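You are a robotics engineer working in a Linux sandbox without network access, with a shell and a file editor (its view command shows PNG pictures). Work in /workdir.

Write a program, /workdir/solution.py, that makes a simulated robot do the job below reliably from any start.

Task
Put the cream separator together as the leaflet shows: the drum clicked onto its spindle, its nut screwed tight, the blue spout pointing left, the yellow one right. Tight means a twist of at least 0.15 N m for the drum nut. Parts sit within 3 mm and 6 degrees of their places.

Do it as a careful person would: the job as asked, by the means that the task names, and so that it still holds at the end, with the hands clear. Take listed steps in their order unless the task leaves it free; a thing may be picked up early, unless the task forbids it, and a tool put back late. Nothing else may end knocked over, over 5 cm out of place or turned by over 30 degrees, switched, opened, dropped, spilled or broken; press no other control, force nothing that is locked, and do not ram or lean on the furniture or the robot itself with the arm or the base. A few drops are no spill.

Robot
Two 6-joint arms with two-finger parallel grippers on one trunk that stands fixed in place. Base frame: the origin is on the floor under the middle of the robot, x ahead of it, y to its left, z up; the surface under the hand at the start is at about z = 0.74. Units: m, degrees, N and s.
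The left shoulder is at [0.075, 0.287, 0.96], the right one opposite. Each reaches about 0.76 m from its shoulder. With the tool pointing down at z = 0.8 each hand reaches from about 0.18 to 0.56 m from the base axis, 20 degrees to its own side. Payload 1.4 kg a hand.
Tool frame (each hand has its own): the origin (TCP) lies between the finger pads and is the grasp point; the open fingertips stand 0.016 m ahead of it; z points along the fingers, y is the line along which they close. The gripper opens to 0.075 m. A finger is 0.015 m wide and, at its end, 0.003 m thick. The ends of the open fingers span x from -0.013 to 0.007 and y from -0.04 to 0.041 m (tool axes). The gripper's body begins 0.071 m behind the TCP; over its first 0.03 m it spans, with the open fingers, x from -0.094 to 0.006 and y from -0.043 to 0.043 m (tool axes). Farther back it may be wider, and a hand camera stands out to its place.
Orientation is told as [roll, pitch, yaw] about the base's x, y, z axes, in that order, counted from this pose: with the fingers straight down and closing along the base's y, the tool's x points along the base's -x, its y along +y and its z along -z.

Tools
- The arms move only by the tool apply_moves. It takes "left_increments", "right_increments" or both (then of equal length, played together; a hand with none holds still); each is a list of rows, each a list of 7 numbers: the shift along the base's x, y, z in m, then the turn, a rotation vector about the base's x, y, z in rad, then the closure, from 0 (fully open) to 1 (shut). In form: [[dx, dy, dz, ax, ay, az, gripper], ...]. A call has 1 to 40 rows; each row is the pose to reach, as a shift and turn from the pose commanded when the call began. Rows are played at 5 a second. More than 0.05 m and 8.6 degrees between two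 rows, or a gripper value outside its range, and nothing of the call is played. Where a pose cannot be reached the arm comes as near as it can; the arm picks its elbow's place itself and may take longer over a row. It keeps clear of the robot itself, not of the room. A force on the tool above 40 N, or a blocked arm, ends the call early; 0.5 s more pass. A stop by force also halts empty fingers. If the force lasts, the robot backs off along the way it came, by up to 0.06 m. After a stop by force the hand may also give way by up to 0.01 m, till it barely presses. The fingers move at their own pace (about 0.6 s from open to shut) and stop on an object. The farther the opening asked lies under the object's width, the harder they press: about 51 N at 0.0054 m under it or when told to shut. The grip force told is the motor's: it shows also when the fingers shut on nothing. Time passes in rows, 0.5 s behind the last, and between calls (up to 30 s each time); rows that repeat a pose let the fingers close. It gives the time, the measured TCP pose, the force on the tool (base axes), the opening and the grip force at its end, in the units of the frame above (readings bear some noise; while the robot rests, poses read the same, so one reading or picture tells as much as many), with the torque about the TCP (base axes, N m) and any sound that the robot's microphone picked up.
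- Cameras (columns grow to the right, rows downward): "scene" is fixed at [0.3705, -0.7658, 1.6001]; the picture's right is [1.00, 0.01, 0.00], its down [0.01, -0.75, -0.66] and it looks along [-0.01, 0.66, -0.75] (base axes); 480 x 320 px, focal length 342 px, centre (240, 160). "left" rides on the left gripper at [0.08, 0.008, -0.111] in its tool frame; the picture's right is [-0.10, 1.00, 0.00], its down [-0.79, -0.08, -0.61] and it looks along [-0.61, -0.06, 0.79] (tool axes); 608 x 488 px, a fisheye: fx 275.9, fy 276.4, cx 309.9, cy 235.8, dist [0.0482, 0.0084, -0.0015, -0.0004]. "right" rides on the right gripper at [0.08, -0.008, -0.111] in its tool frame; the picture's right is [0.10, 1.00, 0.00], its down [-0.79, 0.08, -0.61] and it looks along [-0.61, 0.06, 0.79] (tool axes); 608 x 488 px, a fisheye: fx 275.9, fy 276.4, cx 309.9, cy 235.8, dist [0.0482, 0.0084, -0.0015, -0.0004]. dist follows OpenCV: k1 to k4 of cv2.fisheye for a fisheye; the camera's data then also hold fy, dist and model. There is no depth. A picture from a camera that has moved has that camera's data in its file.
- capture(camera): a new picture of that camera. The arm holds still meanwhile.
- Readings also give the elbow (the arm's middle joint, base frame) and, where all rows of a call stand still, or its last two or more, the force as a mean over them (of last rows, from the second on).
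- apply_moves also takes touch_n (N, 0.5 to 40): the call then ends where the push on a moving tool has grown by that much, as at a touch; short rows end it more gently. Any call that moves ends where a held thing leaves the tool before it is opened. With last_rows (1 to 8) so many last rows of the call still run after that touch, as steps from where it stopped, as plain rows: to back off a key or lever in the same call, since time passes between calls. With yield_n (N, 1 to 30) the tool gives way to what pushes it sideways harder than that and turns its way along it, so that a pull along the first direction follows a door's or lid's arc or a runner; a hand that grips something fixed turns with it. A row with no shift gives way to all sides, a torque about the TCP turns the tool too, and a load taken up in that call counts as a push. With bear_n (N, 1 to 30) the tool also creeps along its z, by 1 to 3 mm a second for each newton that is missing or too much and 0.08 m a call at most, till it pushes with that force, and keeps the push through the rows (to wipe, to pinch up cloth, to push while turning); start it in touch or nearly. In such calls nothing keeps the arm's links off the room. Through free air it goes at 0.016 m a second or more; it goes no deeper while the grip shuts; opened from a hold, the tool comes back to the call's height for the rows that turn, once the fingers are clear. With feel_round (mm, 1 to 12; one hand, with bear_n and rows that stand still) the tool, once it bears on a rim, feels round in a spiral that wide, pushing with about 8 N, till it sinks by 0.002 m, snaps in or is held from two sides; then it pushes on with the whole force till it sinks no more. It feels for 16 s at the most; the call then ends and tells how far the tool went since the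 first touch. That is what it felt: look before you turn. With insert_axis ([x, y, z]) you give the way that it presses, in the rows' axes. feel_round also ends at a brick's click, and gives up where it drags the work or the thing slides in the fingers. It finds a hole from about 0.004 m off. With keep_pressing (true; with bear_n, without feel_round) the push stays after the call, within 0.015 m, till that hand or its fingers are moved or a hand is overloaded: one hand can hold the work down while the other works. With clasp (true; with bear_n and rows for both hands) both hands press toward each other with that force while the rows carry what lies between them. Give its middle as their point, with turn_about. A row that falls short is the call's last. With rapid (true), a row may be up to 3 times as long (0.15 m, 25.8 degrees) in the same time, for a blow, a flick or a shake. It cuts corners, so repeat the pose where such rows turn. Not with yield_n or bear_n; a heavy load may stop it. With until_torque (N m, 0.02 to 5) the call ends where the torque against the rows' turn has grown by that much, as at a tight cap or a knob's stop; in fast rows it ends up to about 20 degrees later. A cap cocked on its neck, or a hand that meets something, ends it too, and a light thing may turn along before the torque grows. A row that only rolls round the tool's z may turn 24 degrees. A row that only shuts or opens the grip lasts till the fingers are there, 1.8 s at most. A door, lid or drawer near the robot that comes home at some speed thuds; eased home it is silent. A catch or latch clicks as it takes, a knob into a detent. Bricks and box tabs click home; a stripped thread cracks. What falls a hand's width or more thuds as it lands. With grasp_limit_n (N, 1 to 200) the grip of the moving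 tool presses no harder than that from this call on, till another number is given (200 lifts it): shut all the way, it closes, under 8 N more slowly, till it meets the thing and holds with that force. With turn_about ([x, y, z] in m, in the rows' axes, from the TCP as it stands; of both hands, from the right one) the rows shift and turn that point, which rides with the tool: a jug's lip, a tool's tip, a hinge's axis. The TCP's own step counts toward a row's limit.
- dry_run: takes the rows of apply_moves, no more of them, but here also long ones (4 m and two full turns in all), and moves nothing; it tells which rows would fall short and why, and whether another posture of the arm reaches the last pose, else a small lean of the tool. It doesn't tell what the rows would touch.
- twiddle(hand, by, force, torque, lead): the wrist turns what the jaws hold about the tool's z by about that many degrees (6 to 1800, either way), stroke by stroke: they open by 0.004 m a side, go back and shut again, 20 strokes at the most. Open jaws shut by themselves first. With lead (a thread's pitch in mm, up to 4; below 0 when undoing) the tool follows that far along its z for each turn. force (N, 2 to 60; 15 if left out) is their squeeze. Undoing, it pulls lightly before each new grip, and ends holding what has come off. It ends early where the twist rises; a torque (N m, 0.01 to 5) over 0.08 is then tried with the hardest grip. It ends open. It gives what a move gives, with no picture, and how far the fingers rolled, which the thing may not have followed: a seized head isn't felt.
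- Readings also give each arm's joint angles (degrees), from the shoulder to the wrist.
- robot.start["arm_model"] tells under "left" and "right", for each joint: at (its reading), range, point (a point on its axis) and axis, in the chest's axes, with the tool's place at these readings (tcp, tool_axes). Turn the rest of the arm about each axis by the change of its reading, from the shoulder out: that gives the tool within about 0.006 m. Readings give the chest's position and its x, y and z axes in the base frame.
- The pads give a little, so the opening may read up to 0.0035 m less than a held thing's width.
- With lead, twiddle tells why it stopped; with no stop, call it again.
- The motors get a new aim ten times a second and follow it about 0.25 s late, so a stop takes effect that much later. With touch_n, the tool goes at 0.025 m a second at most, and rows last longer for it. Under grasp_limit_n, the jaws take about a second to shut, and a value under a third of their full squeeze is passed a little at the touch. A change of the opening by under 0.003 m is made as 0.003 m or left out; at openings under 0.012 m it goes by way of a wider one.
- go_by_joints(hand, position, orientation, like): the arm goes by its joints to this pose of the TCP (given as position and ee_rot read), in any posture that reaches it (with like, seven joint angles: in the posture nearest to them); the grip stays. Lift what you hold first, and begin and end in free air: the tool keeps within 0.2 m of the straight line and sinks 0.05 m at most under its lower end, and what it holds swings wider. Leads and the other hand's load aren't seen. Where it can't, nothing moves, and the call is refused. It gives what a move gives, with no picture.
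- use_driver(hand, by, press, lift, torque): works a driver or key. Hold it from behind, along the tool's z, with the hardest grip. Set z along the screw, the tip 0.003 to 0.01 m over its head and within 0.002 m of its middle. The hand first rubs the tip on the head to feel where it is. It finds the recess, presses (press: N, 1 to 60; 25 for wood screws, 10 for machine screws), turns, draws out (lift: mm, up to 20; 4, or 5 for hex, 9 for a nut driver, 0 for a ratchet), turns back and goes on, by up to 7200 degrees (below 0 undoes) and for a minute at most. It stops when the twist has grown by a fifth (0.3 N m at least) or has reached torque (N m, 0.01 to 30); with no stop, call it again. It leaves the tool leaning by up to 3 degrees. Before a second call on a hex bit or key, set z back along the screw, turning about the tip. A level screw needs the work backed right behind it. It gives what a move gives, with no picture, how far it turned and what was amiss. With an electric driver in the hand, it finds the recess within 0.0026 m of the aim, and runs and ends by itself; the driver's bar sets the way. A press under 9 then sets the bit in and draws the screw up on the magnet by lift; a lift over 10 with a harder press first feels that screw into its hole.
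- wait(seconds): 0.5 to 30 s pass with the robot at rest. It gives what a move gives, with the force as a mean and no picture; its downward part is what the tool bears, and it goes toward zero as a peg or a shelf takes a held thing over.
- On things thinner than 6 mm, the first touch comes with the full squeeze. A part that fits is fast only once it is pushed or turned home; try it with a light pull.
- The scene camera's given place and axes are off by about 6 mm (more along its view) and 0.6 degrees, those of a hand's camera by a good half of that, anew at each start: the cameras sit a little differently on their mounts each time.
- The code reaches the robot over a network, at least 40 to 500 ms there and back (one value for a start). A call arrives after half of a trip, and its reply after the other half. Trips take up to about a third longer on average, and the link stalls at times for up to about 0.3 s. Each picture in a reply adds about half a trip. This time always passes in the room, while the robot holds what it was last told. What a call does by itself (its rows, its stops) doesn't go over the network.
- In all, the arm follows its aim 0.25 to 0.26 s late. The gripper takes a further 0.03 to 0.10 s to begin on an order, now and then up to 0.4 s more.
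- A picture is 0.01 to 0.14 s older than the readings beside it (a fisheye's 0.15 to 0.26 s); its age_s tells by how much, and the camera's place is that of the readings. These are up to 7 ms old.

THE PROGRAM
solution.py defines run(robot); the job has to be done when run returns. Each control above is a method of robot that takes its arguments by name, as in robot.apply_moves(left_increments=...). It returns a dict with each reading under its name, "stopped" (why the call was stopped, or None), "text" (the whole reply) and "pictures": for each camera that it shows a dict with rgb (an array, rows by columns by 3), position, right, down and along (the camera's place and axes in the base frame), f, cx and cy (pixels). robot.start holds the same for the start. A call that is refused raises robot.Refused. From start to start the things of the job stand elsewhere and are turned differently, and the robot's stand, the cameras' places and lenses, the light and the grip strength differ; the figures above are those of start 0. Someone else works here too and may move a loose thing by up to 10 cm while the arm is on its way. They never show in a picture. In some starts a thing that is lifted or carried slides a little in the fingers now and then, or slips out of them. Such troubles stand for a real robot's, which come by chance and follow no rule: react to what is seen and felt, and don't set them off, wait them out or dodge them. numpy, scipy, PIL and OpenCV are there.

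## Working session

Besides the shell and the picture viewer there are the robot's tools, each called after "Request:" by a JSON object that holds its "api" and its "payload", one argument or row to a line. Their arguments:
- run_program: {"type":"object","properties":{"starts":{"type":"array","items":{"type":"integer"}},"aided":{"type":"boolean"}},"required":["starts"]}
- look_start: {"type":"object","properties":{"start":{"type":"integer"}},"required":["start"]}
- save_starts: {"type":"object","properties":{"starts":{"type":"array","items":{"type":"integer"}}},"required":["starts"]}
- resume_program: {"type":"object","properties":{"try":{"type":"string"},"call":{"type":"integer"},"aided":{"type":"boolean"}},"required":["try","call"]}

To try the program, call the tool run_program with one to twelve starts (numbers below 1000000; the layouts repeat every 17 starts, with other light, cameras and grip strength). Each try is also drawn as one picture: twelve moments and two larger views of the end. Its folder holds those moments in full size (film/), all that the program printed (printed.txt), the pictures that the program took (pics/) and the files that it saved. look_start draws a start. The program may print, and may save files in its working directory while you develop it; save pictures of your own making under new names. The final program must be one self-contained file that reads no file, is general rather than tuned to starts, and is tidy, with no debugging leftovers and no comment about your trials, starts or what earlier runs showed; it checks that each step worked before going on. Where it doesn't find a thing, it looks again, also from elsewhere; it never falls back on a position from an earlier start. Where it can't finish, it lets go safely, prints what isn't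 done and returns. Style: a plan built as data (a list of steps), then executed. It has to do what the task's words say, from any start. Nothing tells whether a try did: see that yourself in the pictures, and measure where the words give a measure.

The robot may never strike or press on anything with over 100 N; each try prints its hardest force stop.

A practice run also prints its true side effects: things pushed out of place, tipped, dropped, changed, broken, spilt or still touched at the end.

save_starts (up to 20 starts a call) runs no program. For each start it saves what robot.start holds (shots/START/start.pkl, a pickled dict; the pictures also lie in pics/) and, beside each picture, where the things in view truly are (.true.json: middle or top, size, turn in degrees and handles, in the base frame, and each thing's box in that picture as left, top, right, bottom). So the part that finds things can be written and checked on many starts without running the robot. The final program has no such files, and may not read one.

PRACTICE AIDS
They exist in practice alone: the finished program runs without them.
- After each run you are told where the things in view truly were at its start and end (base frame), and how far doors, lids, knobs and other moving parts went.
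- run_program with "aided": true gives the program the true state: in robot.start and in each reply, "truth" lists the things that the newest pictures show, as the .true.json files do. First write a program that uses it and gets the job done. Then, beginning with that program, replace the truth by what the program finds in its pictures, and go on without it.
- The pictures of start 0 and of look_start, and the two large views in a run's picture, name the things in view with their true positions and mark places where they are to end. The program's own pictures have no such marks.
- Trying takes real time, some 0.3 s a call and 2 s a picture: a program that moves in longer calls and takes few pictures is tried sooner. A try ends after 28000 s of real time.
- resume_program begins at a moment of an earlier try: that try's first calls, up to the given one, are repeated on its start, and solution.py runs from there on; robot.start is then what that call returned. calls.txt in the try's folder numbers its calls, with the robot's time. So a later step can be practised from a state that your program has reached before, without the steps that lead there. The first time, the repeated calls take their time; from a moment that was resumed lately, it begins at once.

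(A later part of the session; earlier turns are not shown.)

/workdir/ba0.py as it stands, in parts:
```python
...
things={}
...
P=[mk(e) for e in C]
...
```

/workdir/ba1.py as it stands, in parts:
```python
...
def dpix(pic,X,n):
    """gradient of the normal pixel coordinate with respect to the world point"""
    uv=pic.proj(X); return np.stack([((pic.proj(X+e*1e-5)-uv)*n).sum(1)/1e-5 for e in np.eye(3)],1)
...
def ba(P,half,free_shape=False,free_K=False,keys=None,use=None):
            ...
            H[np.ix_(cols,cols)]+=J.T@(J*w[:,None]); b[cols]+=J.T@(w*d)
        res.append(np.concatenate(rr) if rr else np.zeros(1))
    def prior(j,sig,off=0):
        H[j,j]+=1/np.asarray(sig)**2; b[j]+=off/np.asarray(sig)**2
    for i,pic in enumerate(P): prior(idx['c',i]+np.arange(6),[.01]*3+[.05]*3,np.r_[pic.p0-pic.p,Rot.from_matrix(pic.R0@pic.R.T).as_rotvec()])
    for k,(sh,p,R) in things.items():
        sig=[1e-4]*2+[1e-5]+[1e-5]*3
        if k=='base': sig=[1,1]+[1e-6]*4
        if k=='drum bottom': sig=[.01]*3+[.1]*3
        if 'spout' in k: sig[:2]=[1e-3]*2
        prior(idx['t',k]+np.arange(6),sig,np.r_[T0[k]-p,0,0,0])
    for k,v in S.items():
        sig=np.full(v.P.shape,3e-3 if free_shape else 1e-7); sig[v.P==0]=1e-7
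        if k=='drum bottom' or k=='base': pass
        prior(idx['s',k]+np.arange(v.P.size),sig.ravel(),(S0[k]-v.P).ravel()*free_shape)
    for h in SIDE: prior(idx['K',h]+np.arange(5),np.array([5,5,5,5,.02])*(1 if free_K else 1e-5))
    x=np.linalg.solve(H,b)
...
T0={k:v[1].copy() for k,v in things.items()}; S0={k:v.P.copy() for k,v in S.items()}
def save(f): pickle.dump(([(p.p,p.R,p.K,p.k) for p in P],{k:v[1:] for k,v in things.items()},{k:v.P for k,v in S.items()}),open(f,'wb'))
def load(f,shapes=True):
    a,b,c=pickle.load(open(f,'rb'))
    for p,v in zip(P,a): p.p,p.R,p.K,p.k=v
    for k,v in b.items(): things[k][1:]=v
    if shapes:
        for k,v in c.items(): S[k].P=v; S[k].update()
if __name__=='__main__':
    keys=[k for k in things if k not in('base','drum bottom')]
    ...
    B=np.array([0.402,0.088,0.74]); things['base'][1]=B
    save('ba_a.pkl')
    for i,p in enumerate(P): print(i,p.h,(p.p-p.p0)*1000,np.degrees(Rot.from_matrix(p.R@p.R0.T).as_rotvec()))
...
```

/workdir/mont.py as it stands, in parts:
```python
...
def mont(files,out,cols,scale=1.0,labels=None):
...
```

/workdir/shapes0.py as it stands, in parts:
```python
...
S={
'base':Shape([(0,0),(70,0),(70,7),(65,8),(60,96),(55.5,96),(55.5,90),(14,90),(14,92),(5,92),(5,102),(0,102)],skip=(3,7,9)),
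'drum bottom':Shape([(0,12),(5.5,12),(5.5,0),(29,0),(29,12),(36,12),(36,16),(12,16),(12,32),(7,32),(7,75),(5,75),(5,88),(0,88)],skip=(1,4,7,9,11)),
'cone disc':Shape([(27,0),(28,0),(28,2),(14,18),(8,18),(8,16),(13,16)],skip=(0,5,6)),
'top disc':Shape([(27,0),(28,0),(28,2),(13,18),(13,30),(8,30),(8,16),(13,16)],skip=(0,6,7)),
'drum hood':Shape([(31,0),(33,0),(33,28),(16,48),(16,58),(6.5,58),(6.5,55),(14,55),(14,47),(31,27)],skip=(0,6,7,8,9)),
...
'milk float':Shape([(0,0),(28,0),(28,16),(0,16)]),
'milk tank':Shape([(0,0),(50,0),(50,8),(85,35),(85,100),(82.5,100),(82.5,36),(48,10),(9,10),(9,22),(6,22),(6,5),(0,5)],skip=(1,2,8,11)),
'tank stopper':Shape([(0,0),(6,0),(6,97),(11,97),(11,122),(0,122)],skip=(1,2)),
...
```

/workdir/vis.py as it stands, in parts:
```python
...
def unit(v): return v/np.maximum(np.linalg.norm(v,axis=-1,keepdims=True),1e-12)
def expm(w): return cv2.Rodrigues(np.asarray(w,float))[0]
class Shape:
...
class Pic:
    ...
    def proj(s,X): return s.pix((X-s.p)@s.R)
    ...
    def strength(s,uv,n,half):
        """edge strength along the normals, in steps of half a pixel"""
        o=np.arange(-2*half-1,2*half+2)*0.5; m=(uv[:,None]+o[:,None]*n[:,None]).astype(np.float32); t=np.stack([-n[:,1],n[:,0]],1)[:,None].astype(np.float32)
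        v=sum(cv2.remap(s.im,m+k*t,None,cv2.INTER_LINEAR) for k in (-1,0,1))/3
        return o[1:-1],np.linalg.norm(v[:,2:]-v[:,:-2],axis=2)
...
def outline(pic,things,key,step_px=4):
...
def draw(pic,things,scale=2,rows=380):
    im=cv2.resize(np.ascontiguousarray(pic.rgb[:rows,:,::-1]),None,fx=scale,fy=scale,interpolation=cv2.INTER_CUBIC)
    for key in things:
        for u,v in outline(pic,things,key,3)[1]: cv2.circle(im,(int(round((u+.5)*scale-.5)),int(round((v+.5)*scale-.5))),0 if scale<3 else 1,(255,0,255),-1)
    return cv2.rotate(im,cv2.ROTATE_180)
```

View /workdir/v/a.png

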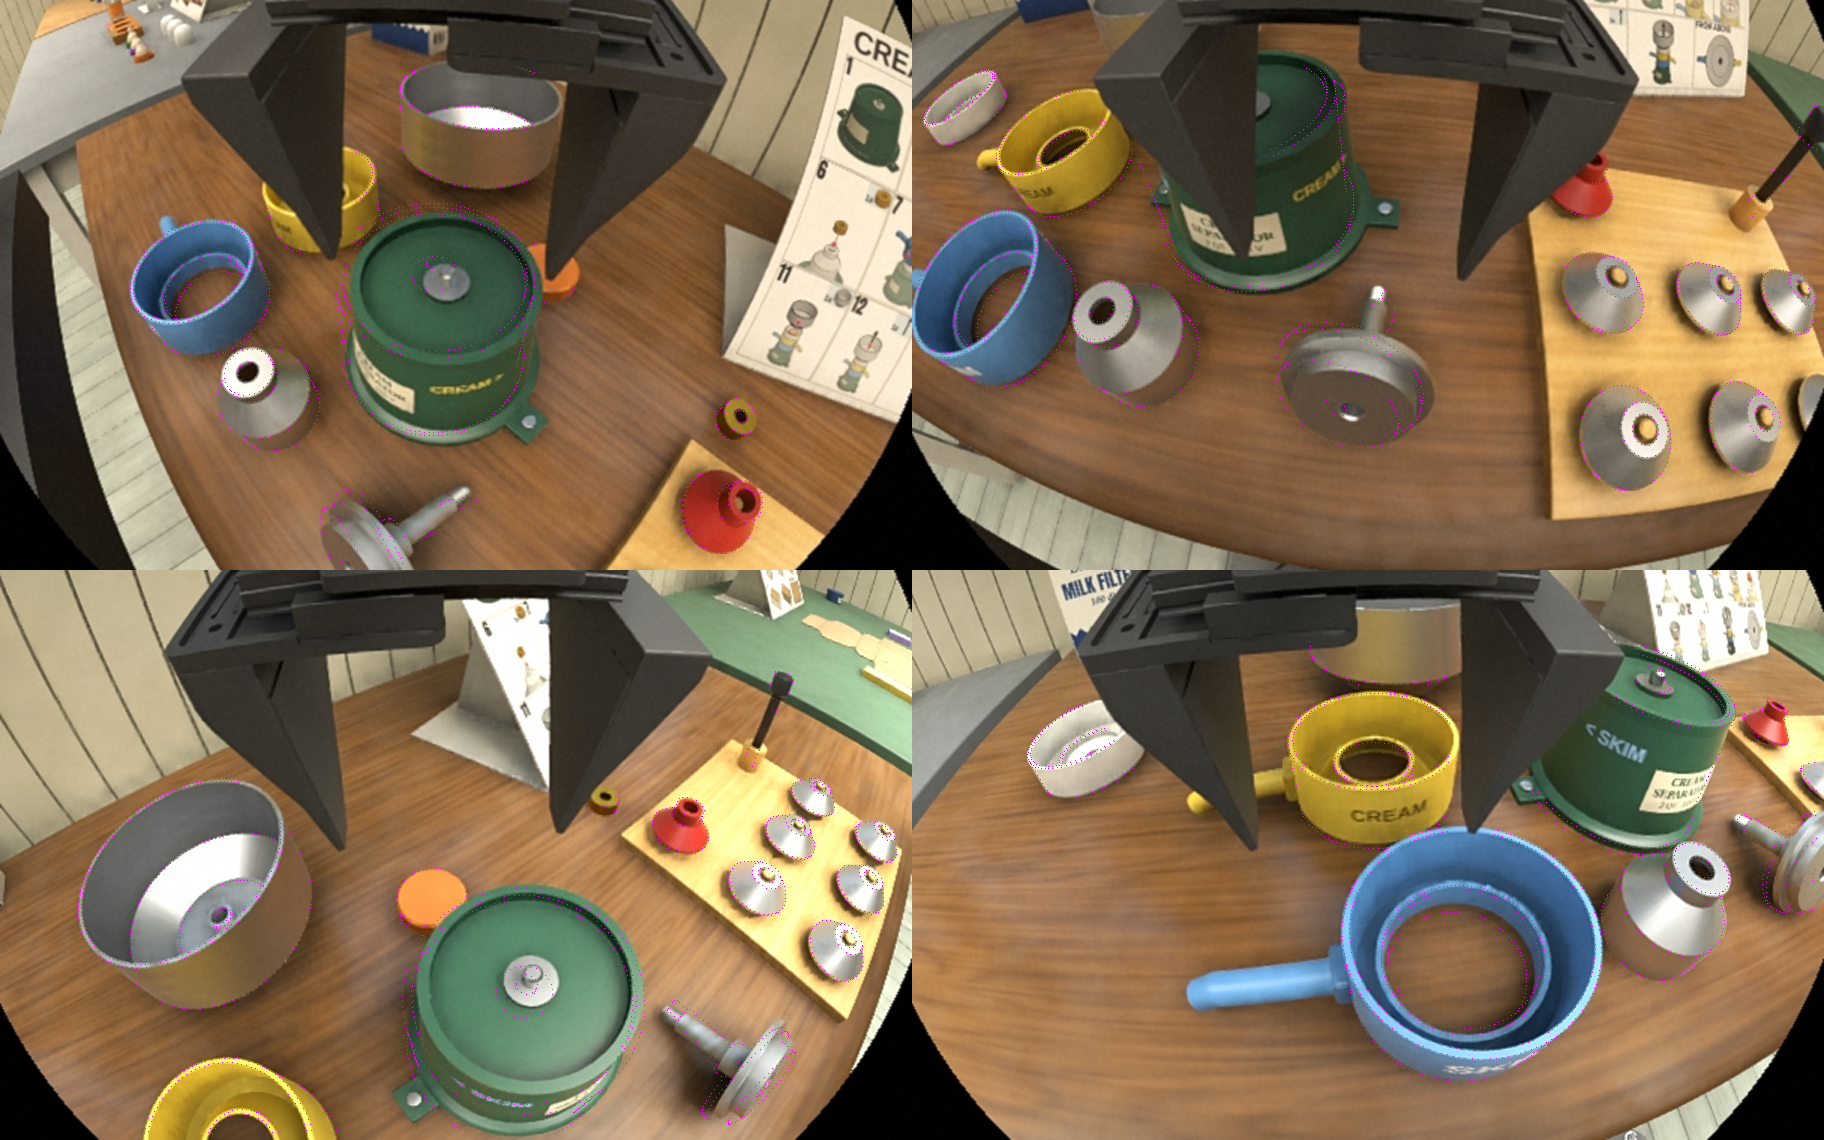

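```bash
cd /workdir; cat > ev.py <<'E'
from ba1 import *
def evidence(keys,rmax,zmin,zmax,res=0.5,maxd=0.33,pics=None):
    r,z=np.meshgrid(np.arange(1,rmax,res)/1000,np.arange(zmin,zmax,res)/1000); acc=np.zeros(r.shape); cnt=np.zeros(r.shape)+3
    for pic in (pics or P):
        if not hasattr(pic,'gx'): pic.gx=cv2.Sobel(pic.im,-1,1,0)/8; pic.gy=cv2.Sobel(pic.im,-1,0,1)/8
        for k in keys:
            sh,p,R=things[k]
            if np.linalg.norm(p+R[:,2]*sh.height/2-pic.p)>maxd or pic.ok(pic.proj(p+R[:,2]*sh.height/2))==0: continue
            for a in np.arange(0,2*np.pi,np.pi/12):
                e=R@[np.cos(a),np.sin(a),0]; t=R@[-np.sin(a),np.cos(a),0]; X=p+r[...,None]*e+z[...,None]*R[:,2]; uv=pic.proj(X); tt=unit(pic.proj(X+t*1e-4)-uv); m=uv.astype(np.float32)
                gx=cv2.remap(pic.gx,m,None,1); gy=cv2.remap(pic.gy,m,None,1)
                g=np.linalg.norm(gx*tt[...,1:]-gy*tt[...,:1],axis=2)-2*np.linalg.norm(gx*tt[...,:1]+gy*tt[...,1:],axis=2); g=np.maximum(g,0); ok=pic.ok(uv)
                acc+=ok*g/(g+0.4); cnt+=ok
    E=acc/cnt; sc=8 if rmax<50 else 5
    sc=int(sc*res*2); im=cv2.applyColorMap(cv2.resize(np.uint8(255*(E/E.max())**1.0),None,fx=sc*0.5/res*res,fy=sc*0.5/res*res,interpolation=cv2.INTER_CUBIC),cv2.COLORMAP_INFERNO)[::-1].copy()
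    s=im.shape[1]/E.shape[1]; f=lambda rr,zz:(int(((rr-1)/res+.5)*s),int(im.shape[0]-((zz-zmin)/res+.5)*s))
    from scipy.ndimage import maximum_filter
    pk=np.argwhere((E==maximum_filter(E,5))&(E>0.3*E.max()))
    print(keys[0],[(round(r[i,j]*1000,1),round(z[i,j]*1000,1),round(E[i,j],2)) for i,j in sorted(pk.tolist(),key=lambda x:-E[x[0],x[1]])[:16]].__repr__().replace('np.float64','').replace('(','').replace('))',';').replace(')',''))
    cv2.polylines(im,[np.array([f(*q) for q in things[keys[0]][0].P*1000])],True,(0,255,0),1)
    for zz in range(0,int(zmax),10): cv2.putText(im,str(zz),(0,f(0,zz)[1]+4),0,0.35,(255,255,255),1)
    for rr in range(10,int(rmax),10): cv2.putText(im,str(rr),(f(rr,0)[0]-6,im.shape[0]-2),0,0.35,(255,255,255),1)
    return im
def tri(obs):
    A=np.zeros((3,3)); b=np.zeros(3)
    for i,u,v in obs:
        d=P[i].R@P[i].ray([607-u,379-v]); M=np.eye(3)-np.outer(d,d); A+=M; b+=M@P[i].p
    return np.linalg.solve(A,b)
if __name__=='__main__':
    load('ba_a.pkl')
    w=tri([(0,297,188),(19,354,274),(2,332,226),(20,332,193)]); print(w)
    things['base'][1]=np.r_[w[:2],0.74]; T0['base']=things['base'][1].copy()
    a=tri([(3,293,275),(4,272,309),(6,253,196)]); b=tri([(3,311,193),(4,264,215),(6,349,214),(10,117,246)]); print(a,b,np.linalg.norm(a-b))
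    z=unit(b-a); x=unit(np.cross([0,0,1],z)); things['drum bottom'][1:]=[a,np.array([x,np.cross(z,x),z]).T]; T0['drum bottom']=a
    save('ba_b.pkl')
    mont([evidence(['base'],80,-5,115),evidence(['drum bottom'],80,-5,100),evidence(['milk tank'],92,-5,110,maxd=0.4)],'v/a.png',3)
E
time python3 ev.py
```

```text
[0.41 0.08 0.83]
[0.26 0.   0.77] [ 0.34 -0.01  0.74] 0.08638407557739876
base [14.0, 89.0, 0.72;, 52.0, 92.5, 0.66;, 58.0, 92.5, 0.65;, 51.5, 85.0, 0.5;, 3.5, 99.0, 0.42;, 73.5, 6.5, 0.38;, 65.5, 9.0, 0.36;, 74.5, 1.0, 0.35;, 5.5, 97.0, 0.34;, 3.0, 95.0, 0.32;, 71.0, -2.0, 0.3;, 63.0, 76.5, 0.27;, 5.0, 88.5, 0.27;, 66.5, 73.5, 0.27;, 65.0, 83.0, 0.26;, 60.5, 61.0, 0.26;]
drum bottom [3.5, -2.0, 0.3;, 2.5, 86.0, 0.28;, 34.0, -0.5, 0.23;, 22.0, -5.0, 0.22;, 24.5, -4.5, 0.21;, 2.5, 21.0, 0.19;, 42.5, 15.5, 0.19;, 25.5, 16.0, 0.19;, 29.0, 14.5, 0.18;, 1.0, -4.0, 0.18;, 31.0, 14.0, 0.18;, 3.5, -5.0, 0.18;, 37.0, 15.5, 0.18;, 2.5, 19.0, 0.18;, 14.0, 24.0, 0.18;, 18.5, 18.0, 0.17;]
milk tank [85.5, 100.0, 0.73;, 81.5, 100.0, 0.72;, 83.5, 98.5, 0.69;, 84.5, 34.0, 0.59;, 80.5, 38.5, 0.35;, 8.0, 26.5, 0.31;, 52.5, 8.0, 0.25;]
real	0m9.496s
user	0m8.944s
sys	0m0.743s
```

View /workdir/v/a.png

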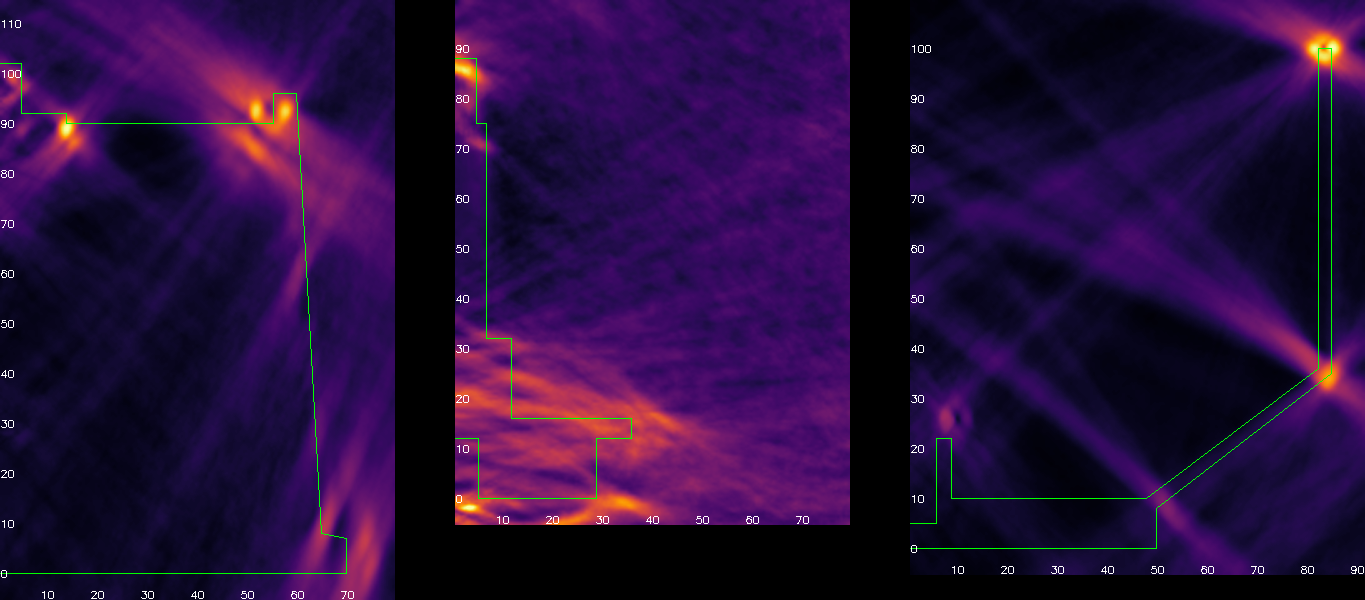

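```bash
cd /workdir; python3 - <<'E'
import re
s=open('shapes0.py').read()
s=re.sub(r"'base':.*\n","'base':Shape([(0,0),(74,0),(74,6),(66,9),(58,92),(52,92),(52,85),(14,85),(14,88.5),(5.5,88.5),(5.5,97),(3.5,99.5),(0,99.5)],skip=(7,9)),\n",s)
s=re.sub(r"'milk tank':.*\n","'milk tank':Shape([(0,0),(50,0),(50,8),(85,34),(85,100),(82,100),(82,38),(48,12),(11,12),(11,26),(8,26),(8,5),(0,5)],skip=(1,2,8,11)),\n",s)
s=re.sub(r"'drum bottom':.*\n","'drum bottom':Shape([(0,12),(6,12),(6,0),(31,0),(31,11),(36,11),(36,15),(12,15),(12,31),(7,31),(7,74),(5,74),(5,88),(0,88)],skip=(1,4,7,9,11)),\n",s)
open('shapes0.py','w').write(s)
E
cat > ba2.py <<'E'
from ev import *
load('ba_b.pkl',shapes=False); T0['base']=things['base'][1].copy(); T0['drum bottom']=things['drum bottom'][1].copy()
things['drum bottom'][1]-=things['drum bottom'][2][:,2]*0.001
for half in (5,4,3): ba(P,half)
for half in (3,3,2,2,2): ba(P,half,True)
for half in (2,2,1.5,1.5): ba(P,half,True,True)
save('ba_c.pkl')
for k,v in S.items(): print(k,np.round(v.P*1000,1).tolist())
print(P[0].K,P[0].k,P[20].K,P[20].k)
discs=[k for k in things if k.startswith('cone')]
mont([evidence(['base'],80,-5,115),evidence(['drum bottom'],80,-5,100),evidence(['milk tank'],92,-5,110,maxd=0.4),evidence(['skim spout'],62,-5,60),evidence(['cream spout'],62,-5,60),evidence(['float chamber'],62,-5,60),evidence(discs,40,-15,30,maxd=0.22),evidence(['top disc'],40,-15,40),evidence(['drum hood'],40,-5,65)],'v/a.png',3)
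E
time python3 ba2.py
```

```text
half 5 med 0.4586257539699242 base [405.24  80.45 740.  ]
half 4 med 0.39925490673461655 base [405.23  80.32 740.  ]
half 3 med 0.37563010584563017 base [405.21  80.23 740.  ]
half 3 med 0.3664827211294323 base [405.07  79.9  740.  ]
half 3 med 0.23584078482041756 base [405.03  79.83 740.  ]
half 2 med 0.20601700507104398 base [405.05  79.84 740.  ]
half 2 med 0.19938216948260865 base [405.06  79.83 740.  ]
half 2 med 0.19430353020628294 base [405.07  79.83 740.  ]
half 2 med 0.19126054123044015 base [405.12  79.8  740.  ]
half 2 med 0.1878074374049902 base [405.13  79.79 740.  ]
half 1.5 med 0.18073898671815794 base [405.14  79.8  740.  ]
half 1.5 med 0.1787059523165226 base [405.14  79.8  740.  ]
base [[0.0, 0.0], [74.0, 0.0], [73.8, 6.4], [65.8, 10.0], [57.9, 92.8], [51.8, 92.7], [51.9, 85.0], [14.0, 85.0], [14.1, 88.8], [5.0, 88.5], [5.2, 97.6], [3.5, 99.3], [0.0, 99.5]]
drum bottom [[0.0, 12.0], [6.0, 12.0], [1.0, 0.0], [30.8, 0.0], [29.6, 10.8], [36.2, 10.4], [33.8, 16.6], [12.9, 15.1], [11.5, 32.2], [7.3, 31.0], [6.2, 72.6], [3.9, 73.9], [2.2, 87.4], [0.0, 88.0]]
cone disc [[27.0, 0.0], [27.7, 0.0], [28.1, 1.6], [14.1, 18.2], [7.4, 18.5], [8.0, 16.0], [13.0, 16.0]]
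top disc [[27.0, 0.0], [27.8, 0.0], [28.0, 1.4], [13.7, 18.2], [11.9, 29.7], [7.2, 30.2], [8.0, 16.0], [13.0, 16.0]]
drum hood [[31.0, 0.0], [33.0, 0.0], [33.1, 29.7], [15.8, 46.7], [17.3, 58.0], [7.1, 58.0], [6.5, 55.0], [14.0, 55.0], [14.0, 47.0], [31.0, 27.0]]
drum nut [[5.5, 0.0], [14.6, 0.0], [15.1, 12.8], [5.4, 12.9]]
skim spout [[35.1, 0.0], [54.4, 0.0], [55.2, 49.9], [51.7, 50.0], [52.0, 8.0], [36.9, 8.2], [38.2, 21.7], [38.2, 21.7]]
cream spout [[24.0, 0.0], [54.2, 0.0], [55.2, 49.8], [51.6, 49.7], [52.0, 8.0], [25.7, 8.0], [25.7, 24.8], [23.5, 28.4]]
float chamber [[7.0, 4.0], [55.2, 5.1], [55.5, 35.5], [53.1, 37.6], [52.0, 8.0], [31.2, 8.4], [32.8, 14.7], [29.5, 13.8], [30.0, 8.0], [6.4, 7.7]]
milk float [[0.0, 0.0], [26.8, 0.0], [28.0, 14.2], [0.0, 16.0]]
milk tank [[0.0, 0.0], [50.0, 0.0], [47.8, 11.6], [85.1, 34.3], [85.3, 99.7], [81.7, 99.7], [81.6, 36.3], [46.6, 10.4], [6.7, 13.9], [12.0, 25.5], [7.8, 25.4], [8.0, 5.0], [0.0, 5.0]]
tank stopper [[0.0, 0.0], [5.2, 0.0], [5.6, 97.0], [10.4, 96.4], [10.5, 120.5], [0.0, 122.0]]
[275.94 276.04 309.47 236.18] [ 0.05  0.01 -0.   -0.  ] [276.03 276.3  309.23 236.1 ] [ 0.05  0.01 -0.   -0.  ]
base [14.0, 89.0, 0.74;, 52.0, 93.0, 0.68;, 57.5, 92.5, 0.66;, 51.5, 85.5, 0.51;, 3.5, 99.0, 0.43;, 5.5, 97.5, 0.41;, 2.5, 95.0, 0.4;, 73.5, 6.5, 0.38;, 65.5, 9.0, 0.37;, 66.0, 10.5, 0.36;, 75.0, 2.5, 0.36;, 71.0, -2.0, 0.31;, 5.0, 89.0, 0.29;, 63.0, 76.0, 0.29;, 60.5, 60.5, 0.26;, 67.5, 73.5, 0.26;]
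drum bottom [2.0, -2.0, 0.47;, 1.0, 0.0, 0.35;, 1.0, 88.5, 0.35;, 29.5, 0.0, 0.33;, 37.5, 16.5, 0.28;, 5.5, 2.0, 0.26;, 1.0, 23.0, 0.21;, 10.0, 32.5, 0.21;, 37.5, 12.0, 0.2;, 36.0, 11.0, 0.2;, 21.0, 23.0, 0.18;, 5.5, 21.0, 0.18;, 28.5, 12.0, 0.18;, 21.0, 18.0, 0.17;, 7.5, 22.0, 0.17;, 19.0, 18.5, 0.17;]
milk tank [85.0, 99.5, 0.73;, 81.5, 99.5, 0.73;, 83.5, 98.0, 0.69;, 84.5, 33.5, 0.6;, 80.5, 37.5, 0.36;, 8.0, 26.0, 0.34;, 52.5, 7.0, 0.26;, 69.5, 44.0, 0.23;]
skim spout [55.0, 50.0, 0.84;, 41.5, 22.0, 0.81;, 52.0, 49.5, 0.81;, 38.0, 22.0, 0.74;, 38.0, 6.5, 0.74;, 52.5, 55.0, 0.73;, 39.5, 2.5, 0.72;, 50.5, 28.5, 0.49;, 56.0, 15.5, 0.48;, 54.5, 0.0, 0.41;, 54.0, 4.0, 0.41;, 55.5, 25.5, 0.41;, 53.0, 6.0, 0.41;, 51.5, 9.0, 0.4;, 54.0, -5.0, 0.4;, 48.5, -5.0, 0.38;]
cream spout [23.5, 28.5, 0.9;, 55.0, 50.0, 0.82;, 27.0, 29.0, 0.81;, 51.5, 49.5, 0.8;, 53.0, 52.5, 0.76;, 55.0, 5.0, 0.47;, 29.5, 15.5, 0.39;, 56.0, 9.0, 0.39;, 34.0, 21.5, 0.35;, 41.0, 9.5, 0.35;, 51.5, -4.0, 0.34;, 49.0, 38.5, 0.34;, 55.5, 25.0, 0.3;, 55.0, 23.5, 0.3;, 56.0, 20.0, 0.28;, 51.0, 29.0, 0.27;]
float chamber [7.5, 7.5, 0.85;, 55.5, 35.5, 0.8;, 53.5, 38.5, 0.71;, 32.5, 14.5, 0.7;, 52.0, 35.0, 0.67;, 31.5, 11.0, 0.61;, 29.5, 14.0, 0.56;, 29.5, 8.0, 0.51;, 56.5, 10.5, 0.48;, 54.5, 4.5, 0.47;, 56.0, 6.0, 0.45;, 26.5, 18.5, 0.4;, 25.5, 21.0, 0.38;, 36.0, 7.5, 0.38;, 49.0, 23.0, 0.38;, 26.5, 12.0, 0.37;]
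cone disc0 [7.5, 18.5, 0.82;, 5.0, 20.0, 0.75;, 14.0, 18.0, 0.71;, 28.0, 2.0, 0.59;, 11.0, 24.5, 0.29;, 8.5, 27.0, 0.26;, 11.5, 11.0, 0.25;]
top disc [7.5, 30.0, 0.72;, 28.0, 0.5, 0.66;, 11.5, 29.5, 0.54;, 3.5, 22.5, 0.45;, 14.5, 19.5, 0.32;, 34.5, -1.0, 0.23;, 39.5, -9.5, 0.22;]
drum hood [7.0, 58.0, 0.91;, 17.0, 58.0, 0.87;, 33.0, 29.5, 0.51;, 18.5, 51.5, 0.45;]
real	0m31.568s
user	0m31.602s
sys	0m0.686s
```

View /workdir/v/a.png

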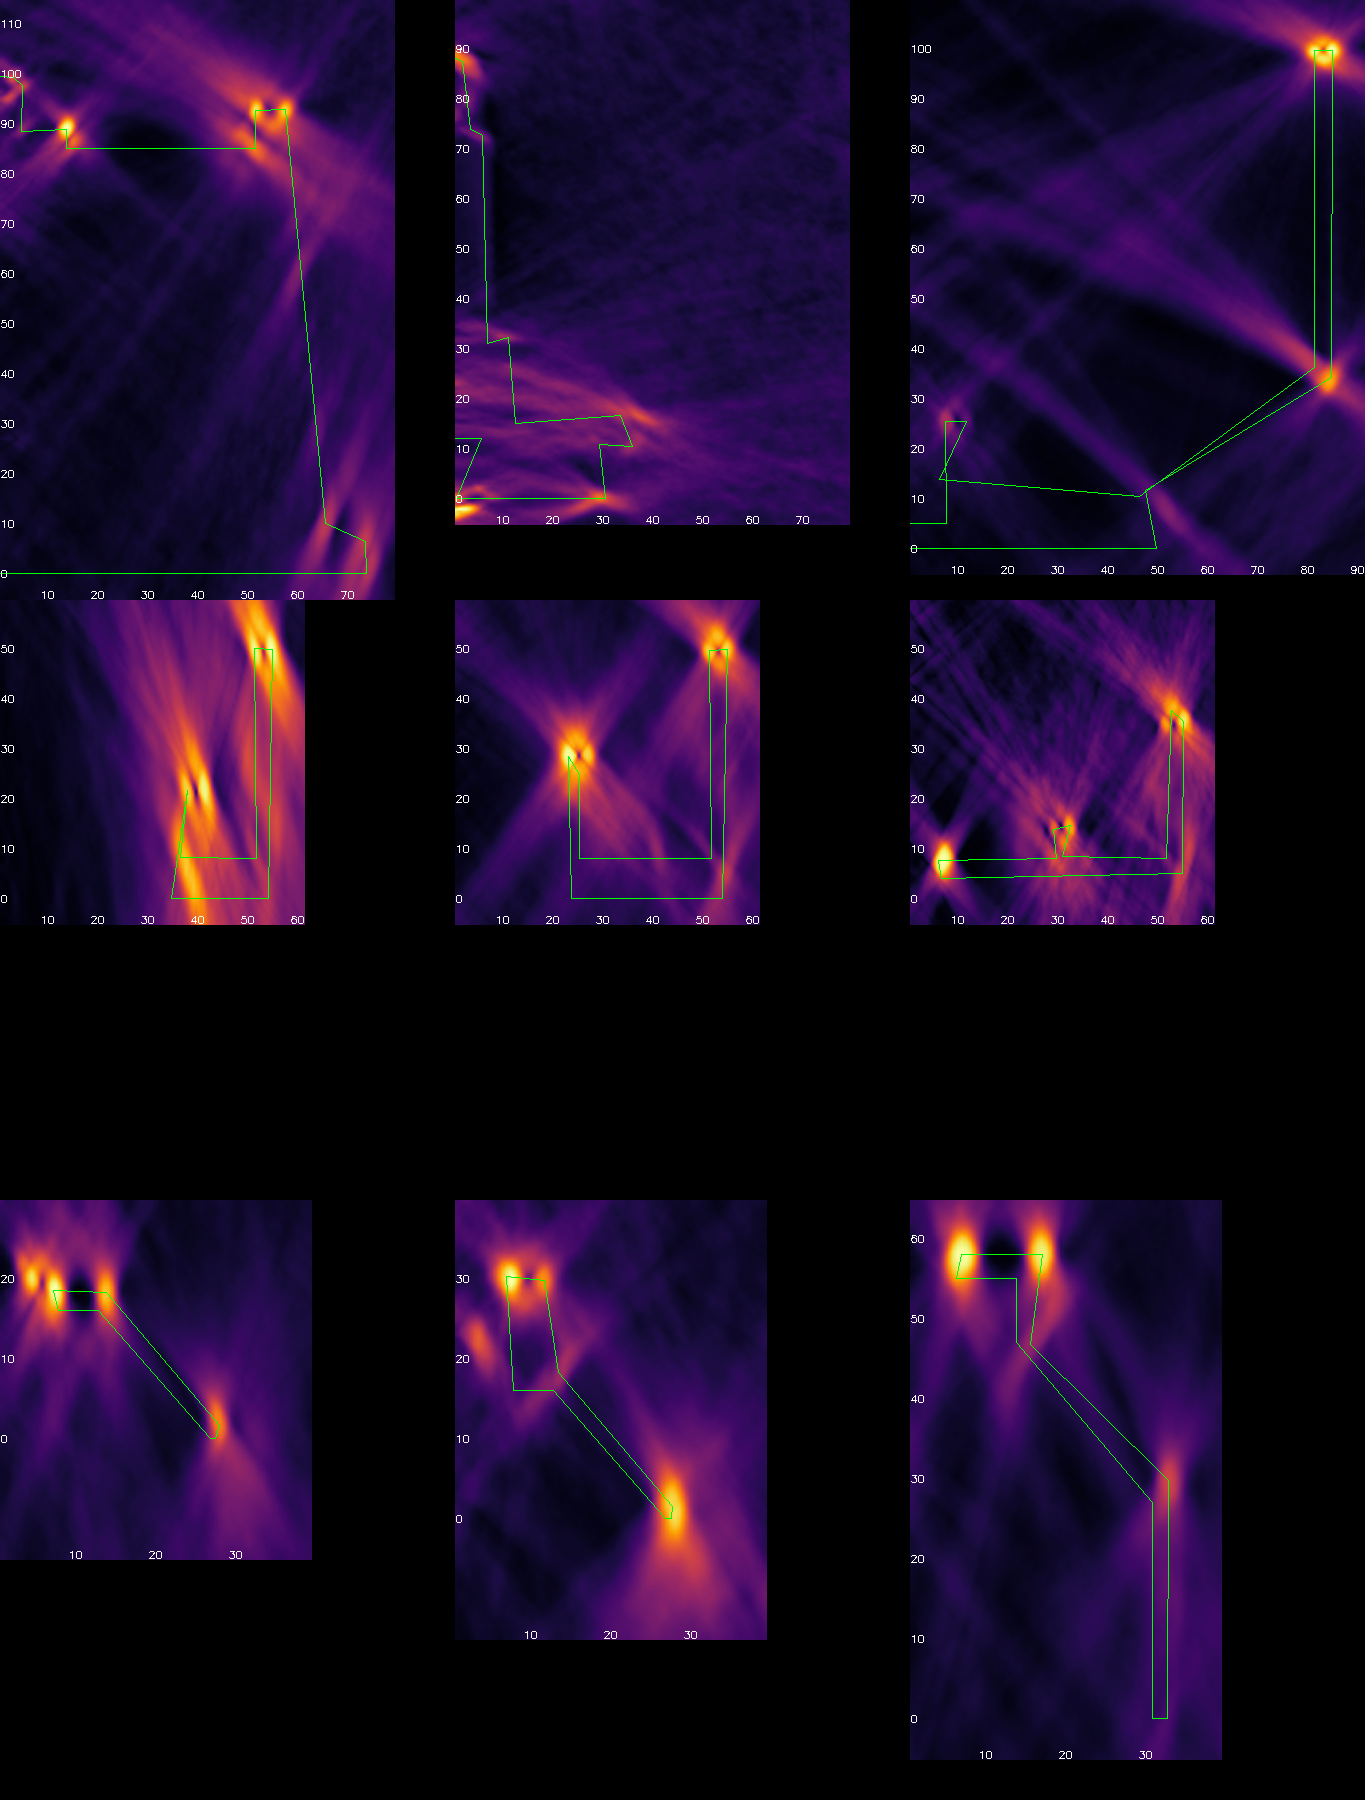

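```bash
cd /workdir; cat > shapes0.py <<'E'
from vis import *
S={
'base':Shape([(0,0),(74,0),(74,6.4),(66,10),(58,93),(52,93),(52,85),(14,85),(14,89),(5.2,89),(5.2,97.6),(3.5,99.3),(0,99.3)],skip=(7,9)),
'drum bottom':Shape([(0,12),(5.5,12),(5.5,0),(30,0),(30,12),(36,12),(36,16),(12,16),(12,32),(7,32),(7,74),(5,74),(5,86),(3.5,88),(0,88)],skip=(1,4,7,9,11)),
'cone disc':Shape([(27,0),(28,0),(28,1.7),(14,18.2),(7.5,18.2),(7.5,16),(13,16)],skip=(0,5,6)),
'top disc':Shape([(27,0),(28,0),(28,1.7),(14,18),(12,18),(12,30),(7.5,30),(7.5,16),(13,16)],skip=(0,4,7,8)),
'drum hood':Shape([(31,0),(33,0),(33,30),(17,48),(17,58),(7,58),(7,55),(14,55),(14,47),(31,27)],skip=(0,6,7,8,9)),
'drum nut':Shape([(5.5,0),(15,0),(15,13),(5.5,13)],skip=(0,)),
'skim spout':Shape([(38,5),(55,5),(55,50),(52,50),(52,8),(41,8),(41,22),(38,22)],skip=(4,5)),
'cream spout':Shape([(24,26),(42,5),(55,5),(55,50),(52,50),(52,8),(43,8),(27,26),(27,29),(24,29)],skip=(0,1,5,6,7)),
'float chamber':Shape([(7,5),(55,5),(55,36),(52,36),(52,8),(32.5,8),(32.5,14),(29.5,14),(29.5,8),(7,8)],skip=(0,4,5,8)),
'milk float':Shape([(0,0),(28,0),(28,14),(0,16)]),
'milk tank':Shape([(0,0),(50,0),(50,8),(85,34),(85,100),(82,100),(82,36),(49,11),(12,11),(12,26),(8,26),(8,5),(0,5)],skip=(1,2,8,11)),
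'tank stopper':Shape([(0,0),(5.5,0),(5.5,96),(10.5,96),(10.5,120),(0,122)],skip=(1,2)),
}
E
cat > ba3.py <<'E'
from ev import *
load('ba_c.pkl',shapes=False)
for p in P: p.K=np.array([275.9,276.4,309.4,235.3]); p.k=np.array([0.0482,0.0084,-0.0015,-0.0004])
T0['base']=things['base'][1].copy()
keys=[k for k in things if k!='drum bottom']
for half in (3,2): ba(P,half,keys=keys)
k='drum bottom'
for rep in range(2):
    Js=[];Gs=[]
    for pic in P:
        if np.linalg.norm(pic.p-things[k][1])>0.3: continue
        X,uv,n,I,Xl=outline(pic,things,k)
        if len(X)<20: continue
        o,g=pic.strength(uv,n,12); g=g/(g+0.4); G=dpix(pic,X,n); Js.append(np.hstack([G,np.cross(X-things[k][1],G)])); Gs.append(g)
    J=np.vstack(Js); g=np.vstack(Gs); sig=np.array([.002]*3+[.06]*3); rng=np.random.default_rng(0); mu=np.zeros(6); Lc=np.diag(sig)
    for it in range(12):
        x=mu+rng.normal(size=(1000,6))@Lc.T; j=np.clip(np.rint((x@J.T+12)*2).astype(int),0,len(o)-1); sc=g[np.arange(len(g)),j].mean(1)-0.0005*((x/sig)**2).sum(1)
        e=x[np.argsort(-sc)[:40]]; mu=e.mean(0); Lc=np.linalg.cholesky(np.cov(e.T)*1.3+np.diag(sig**2)*1e-4)
    things[k][1]=things[k][1]+mu[:3]; things[k][2]=expm(mu[3:])@things[k][2]; print(sc.max(),things[k][1]*1000,things[k][2][:,2]*1000)
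T0[k]=things[k][1].copy()
for half in (2,2,1.5,1.5,1.5): ba(P,half,True)
print(things[k][1]*1000,things[k][2][:,2]*1000,(things[k][1]+things[k][2][:,2]*.044)*1000)
save('ba_d.pkl')
for k,v in S.items(): print(k,np.round(v.P*1000,1).tolist())
def dz(i,u,v,h):
    im=draw(P[i],things,5); return cv2.resize(im[max(0,(v-h)*5):(v+h)*5,max(0,(u-h)*5):(u+h)*5],(600,600))
mont([dz(6,295,198,62),dz(3,298,245,62),dz(10,72,282,62),dz(19,485,320,58),dz(9,303,110,75),dz(2,415,255,40)],'v/a.png',3)
E
time python3 ba3.py
```

```text
half 3 med 0.6354763046372682 base [405.15  80.08 740.  ]
half 2 med 0.2992079043760896 base [405.13  80.16 740.  ]
0.5094887236400029 [259.54   1.51 778.27] [ 925.82  -71.73 -371.11]
0.5991272732785171 [259.72   0.93 778.96] [ 926.01  -66.12 -371.66]
half 2 med 0.26683983840048314 base [405.08  79.93 740.  ]
half 2 med 0.1795036864777406 base [405.06  79.93 740.  ]
half 1.5 med 0.16763521935790776 base [405.07  79.93 740.  ]
half 1.5 med 0.1655543147896727 base [405.07  79.93 740.  ]
half 1.5 med 0.16446489250908294 base [405.07  79.93 740.  ]
[259.98   0.88 779.58] [ 919.47  -66.29 -387.54] [300.43  -2.04 762.53]
base [[0.0, 0.0], [73.9, 0.0], [73.8, 6.6], [65.8, 10.1], [57.9, 92.8], [51.8, 92.7], [51.9, 85.1], [12.2, 86.0], [14.1, 88.9], [5.0, 89.0], [5.2, 97.6], [3.5, 99.3], [0.0, 99.3]]
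drum bottom [[0.0, 12.0], [5.5, 12.0], [6.5, 0.0], [27.9, 0.0], [28.2, 12.1], [35.9, 11.1], [35.8, 16.4], [11.8, 16.0], [11.2, 32.7], [7.0, 32.0], [6.5, 73.4], [4.8, 74.0], [3.9, 87.6], [2.1, 89.1], [0.0, 88.0]]
cone disc [[27.0, 0.0], [27.7, 0.0], [28.1, 1.8], [14.1, 18.3], [7.4, 18.6], [7.5, 16.0], [13.0, 16.0]]
top disc [[27.0, 0.0], [27.8, 0.0], [28.0, 1.5], [13.9, 18.3], [11.6, 18.0], [12.0, 29.7], [7.3, 30.2], [7.5, 16.0], [13.0, 16.0]]
drum hood [[31.0, 0.0], [32.9, 0.0], [33.1, 29.7], [16.8, 48.1], [17.3, 58.0], [7.1, 58.0], [7.0, 55.0], [14.0, 55.0], [14.0, 47.0], [31.0, 27.0]]
drum nut [[5.5, 0.0], [14.6, 0.0], [15.1, 12.9], [5.4, 13.0]]
skim spout [[38.5, 5.3], [55.0, 5.6], [55.2, 50.0], [51.7, 50.1], [52.0, 8.0], [41.4, 8.0], [41.6, 22.1], [38.3, 21.7]]
cream spout [[24.0, 26.0], [42.0, 5.0], [55.0, 5.6], [55.2, 50.0], [51.6, 49.9], [52.0, 8.0], [42.3, 7.5], [28.3, 27.0], [27.2, 29.0], [23.5, 28.6]]
float chamber [[7.0, 5.0], [54.9, 5.5], [55.4, 36.3], [51.7, 36.5], [52.0, 8.0], [31.6, 8.1], [32.6, 15.5], [29.4, 14.7], [29.5, 8.0], [6.4, 8.4]]
milk float [[0.0, 0.0], [26.8, 0.0], [28.0, 14.3], [0.0, 16.0]]
milk tank [[0.0, 0.0], [49.8, 0.0], [48.5, 9.9], [85.1, 34.4], [85.2, 99.8], [81.7, 99.7], [81.6, 36.4], [47.9, 8.3], [8.9, 11.6], [12.0, 25.7], [7.8, 25.6], [8.0, 5.0], [0.0, 5.0]]
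tank stopper [[0.0, 0.0], [5.2, 0.0], [5.6, 96.0], [10.4, 96.2], [10.7, 120.0], [0.0, 121.5]]
real	0m13.765s
user	0m14.393s
sys	0m0.429s
```

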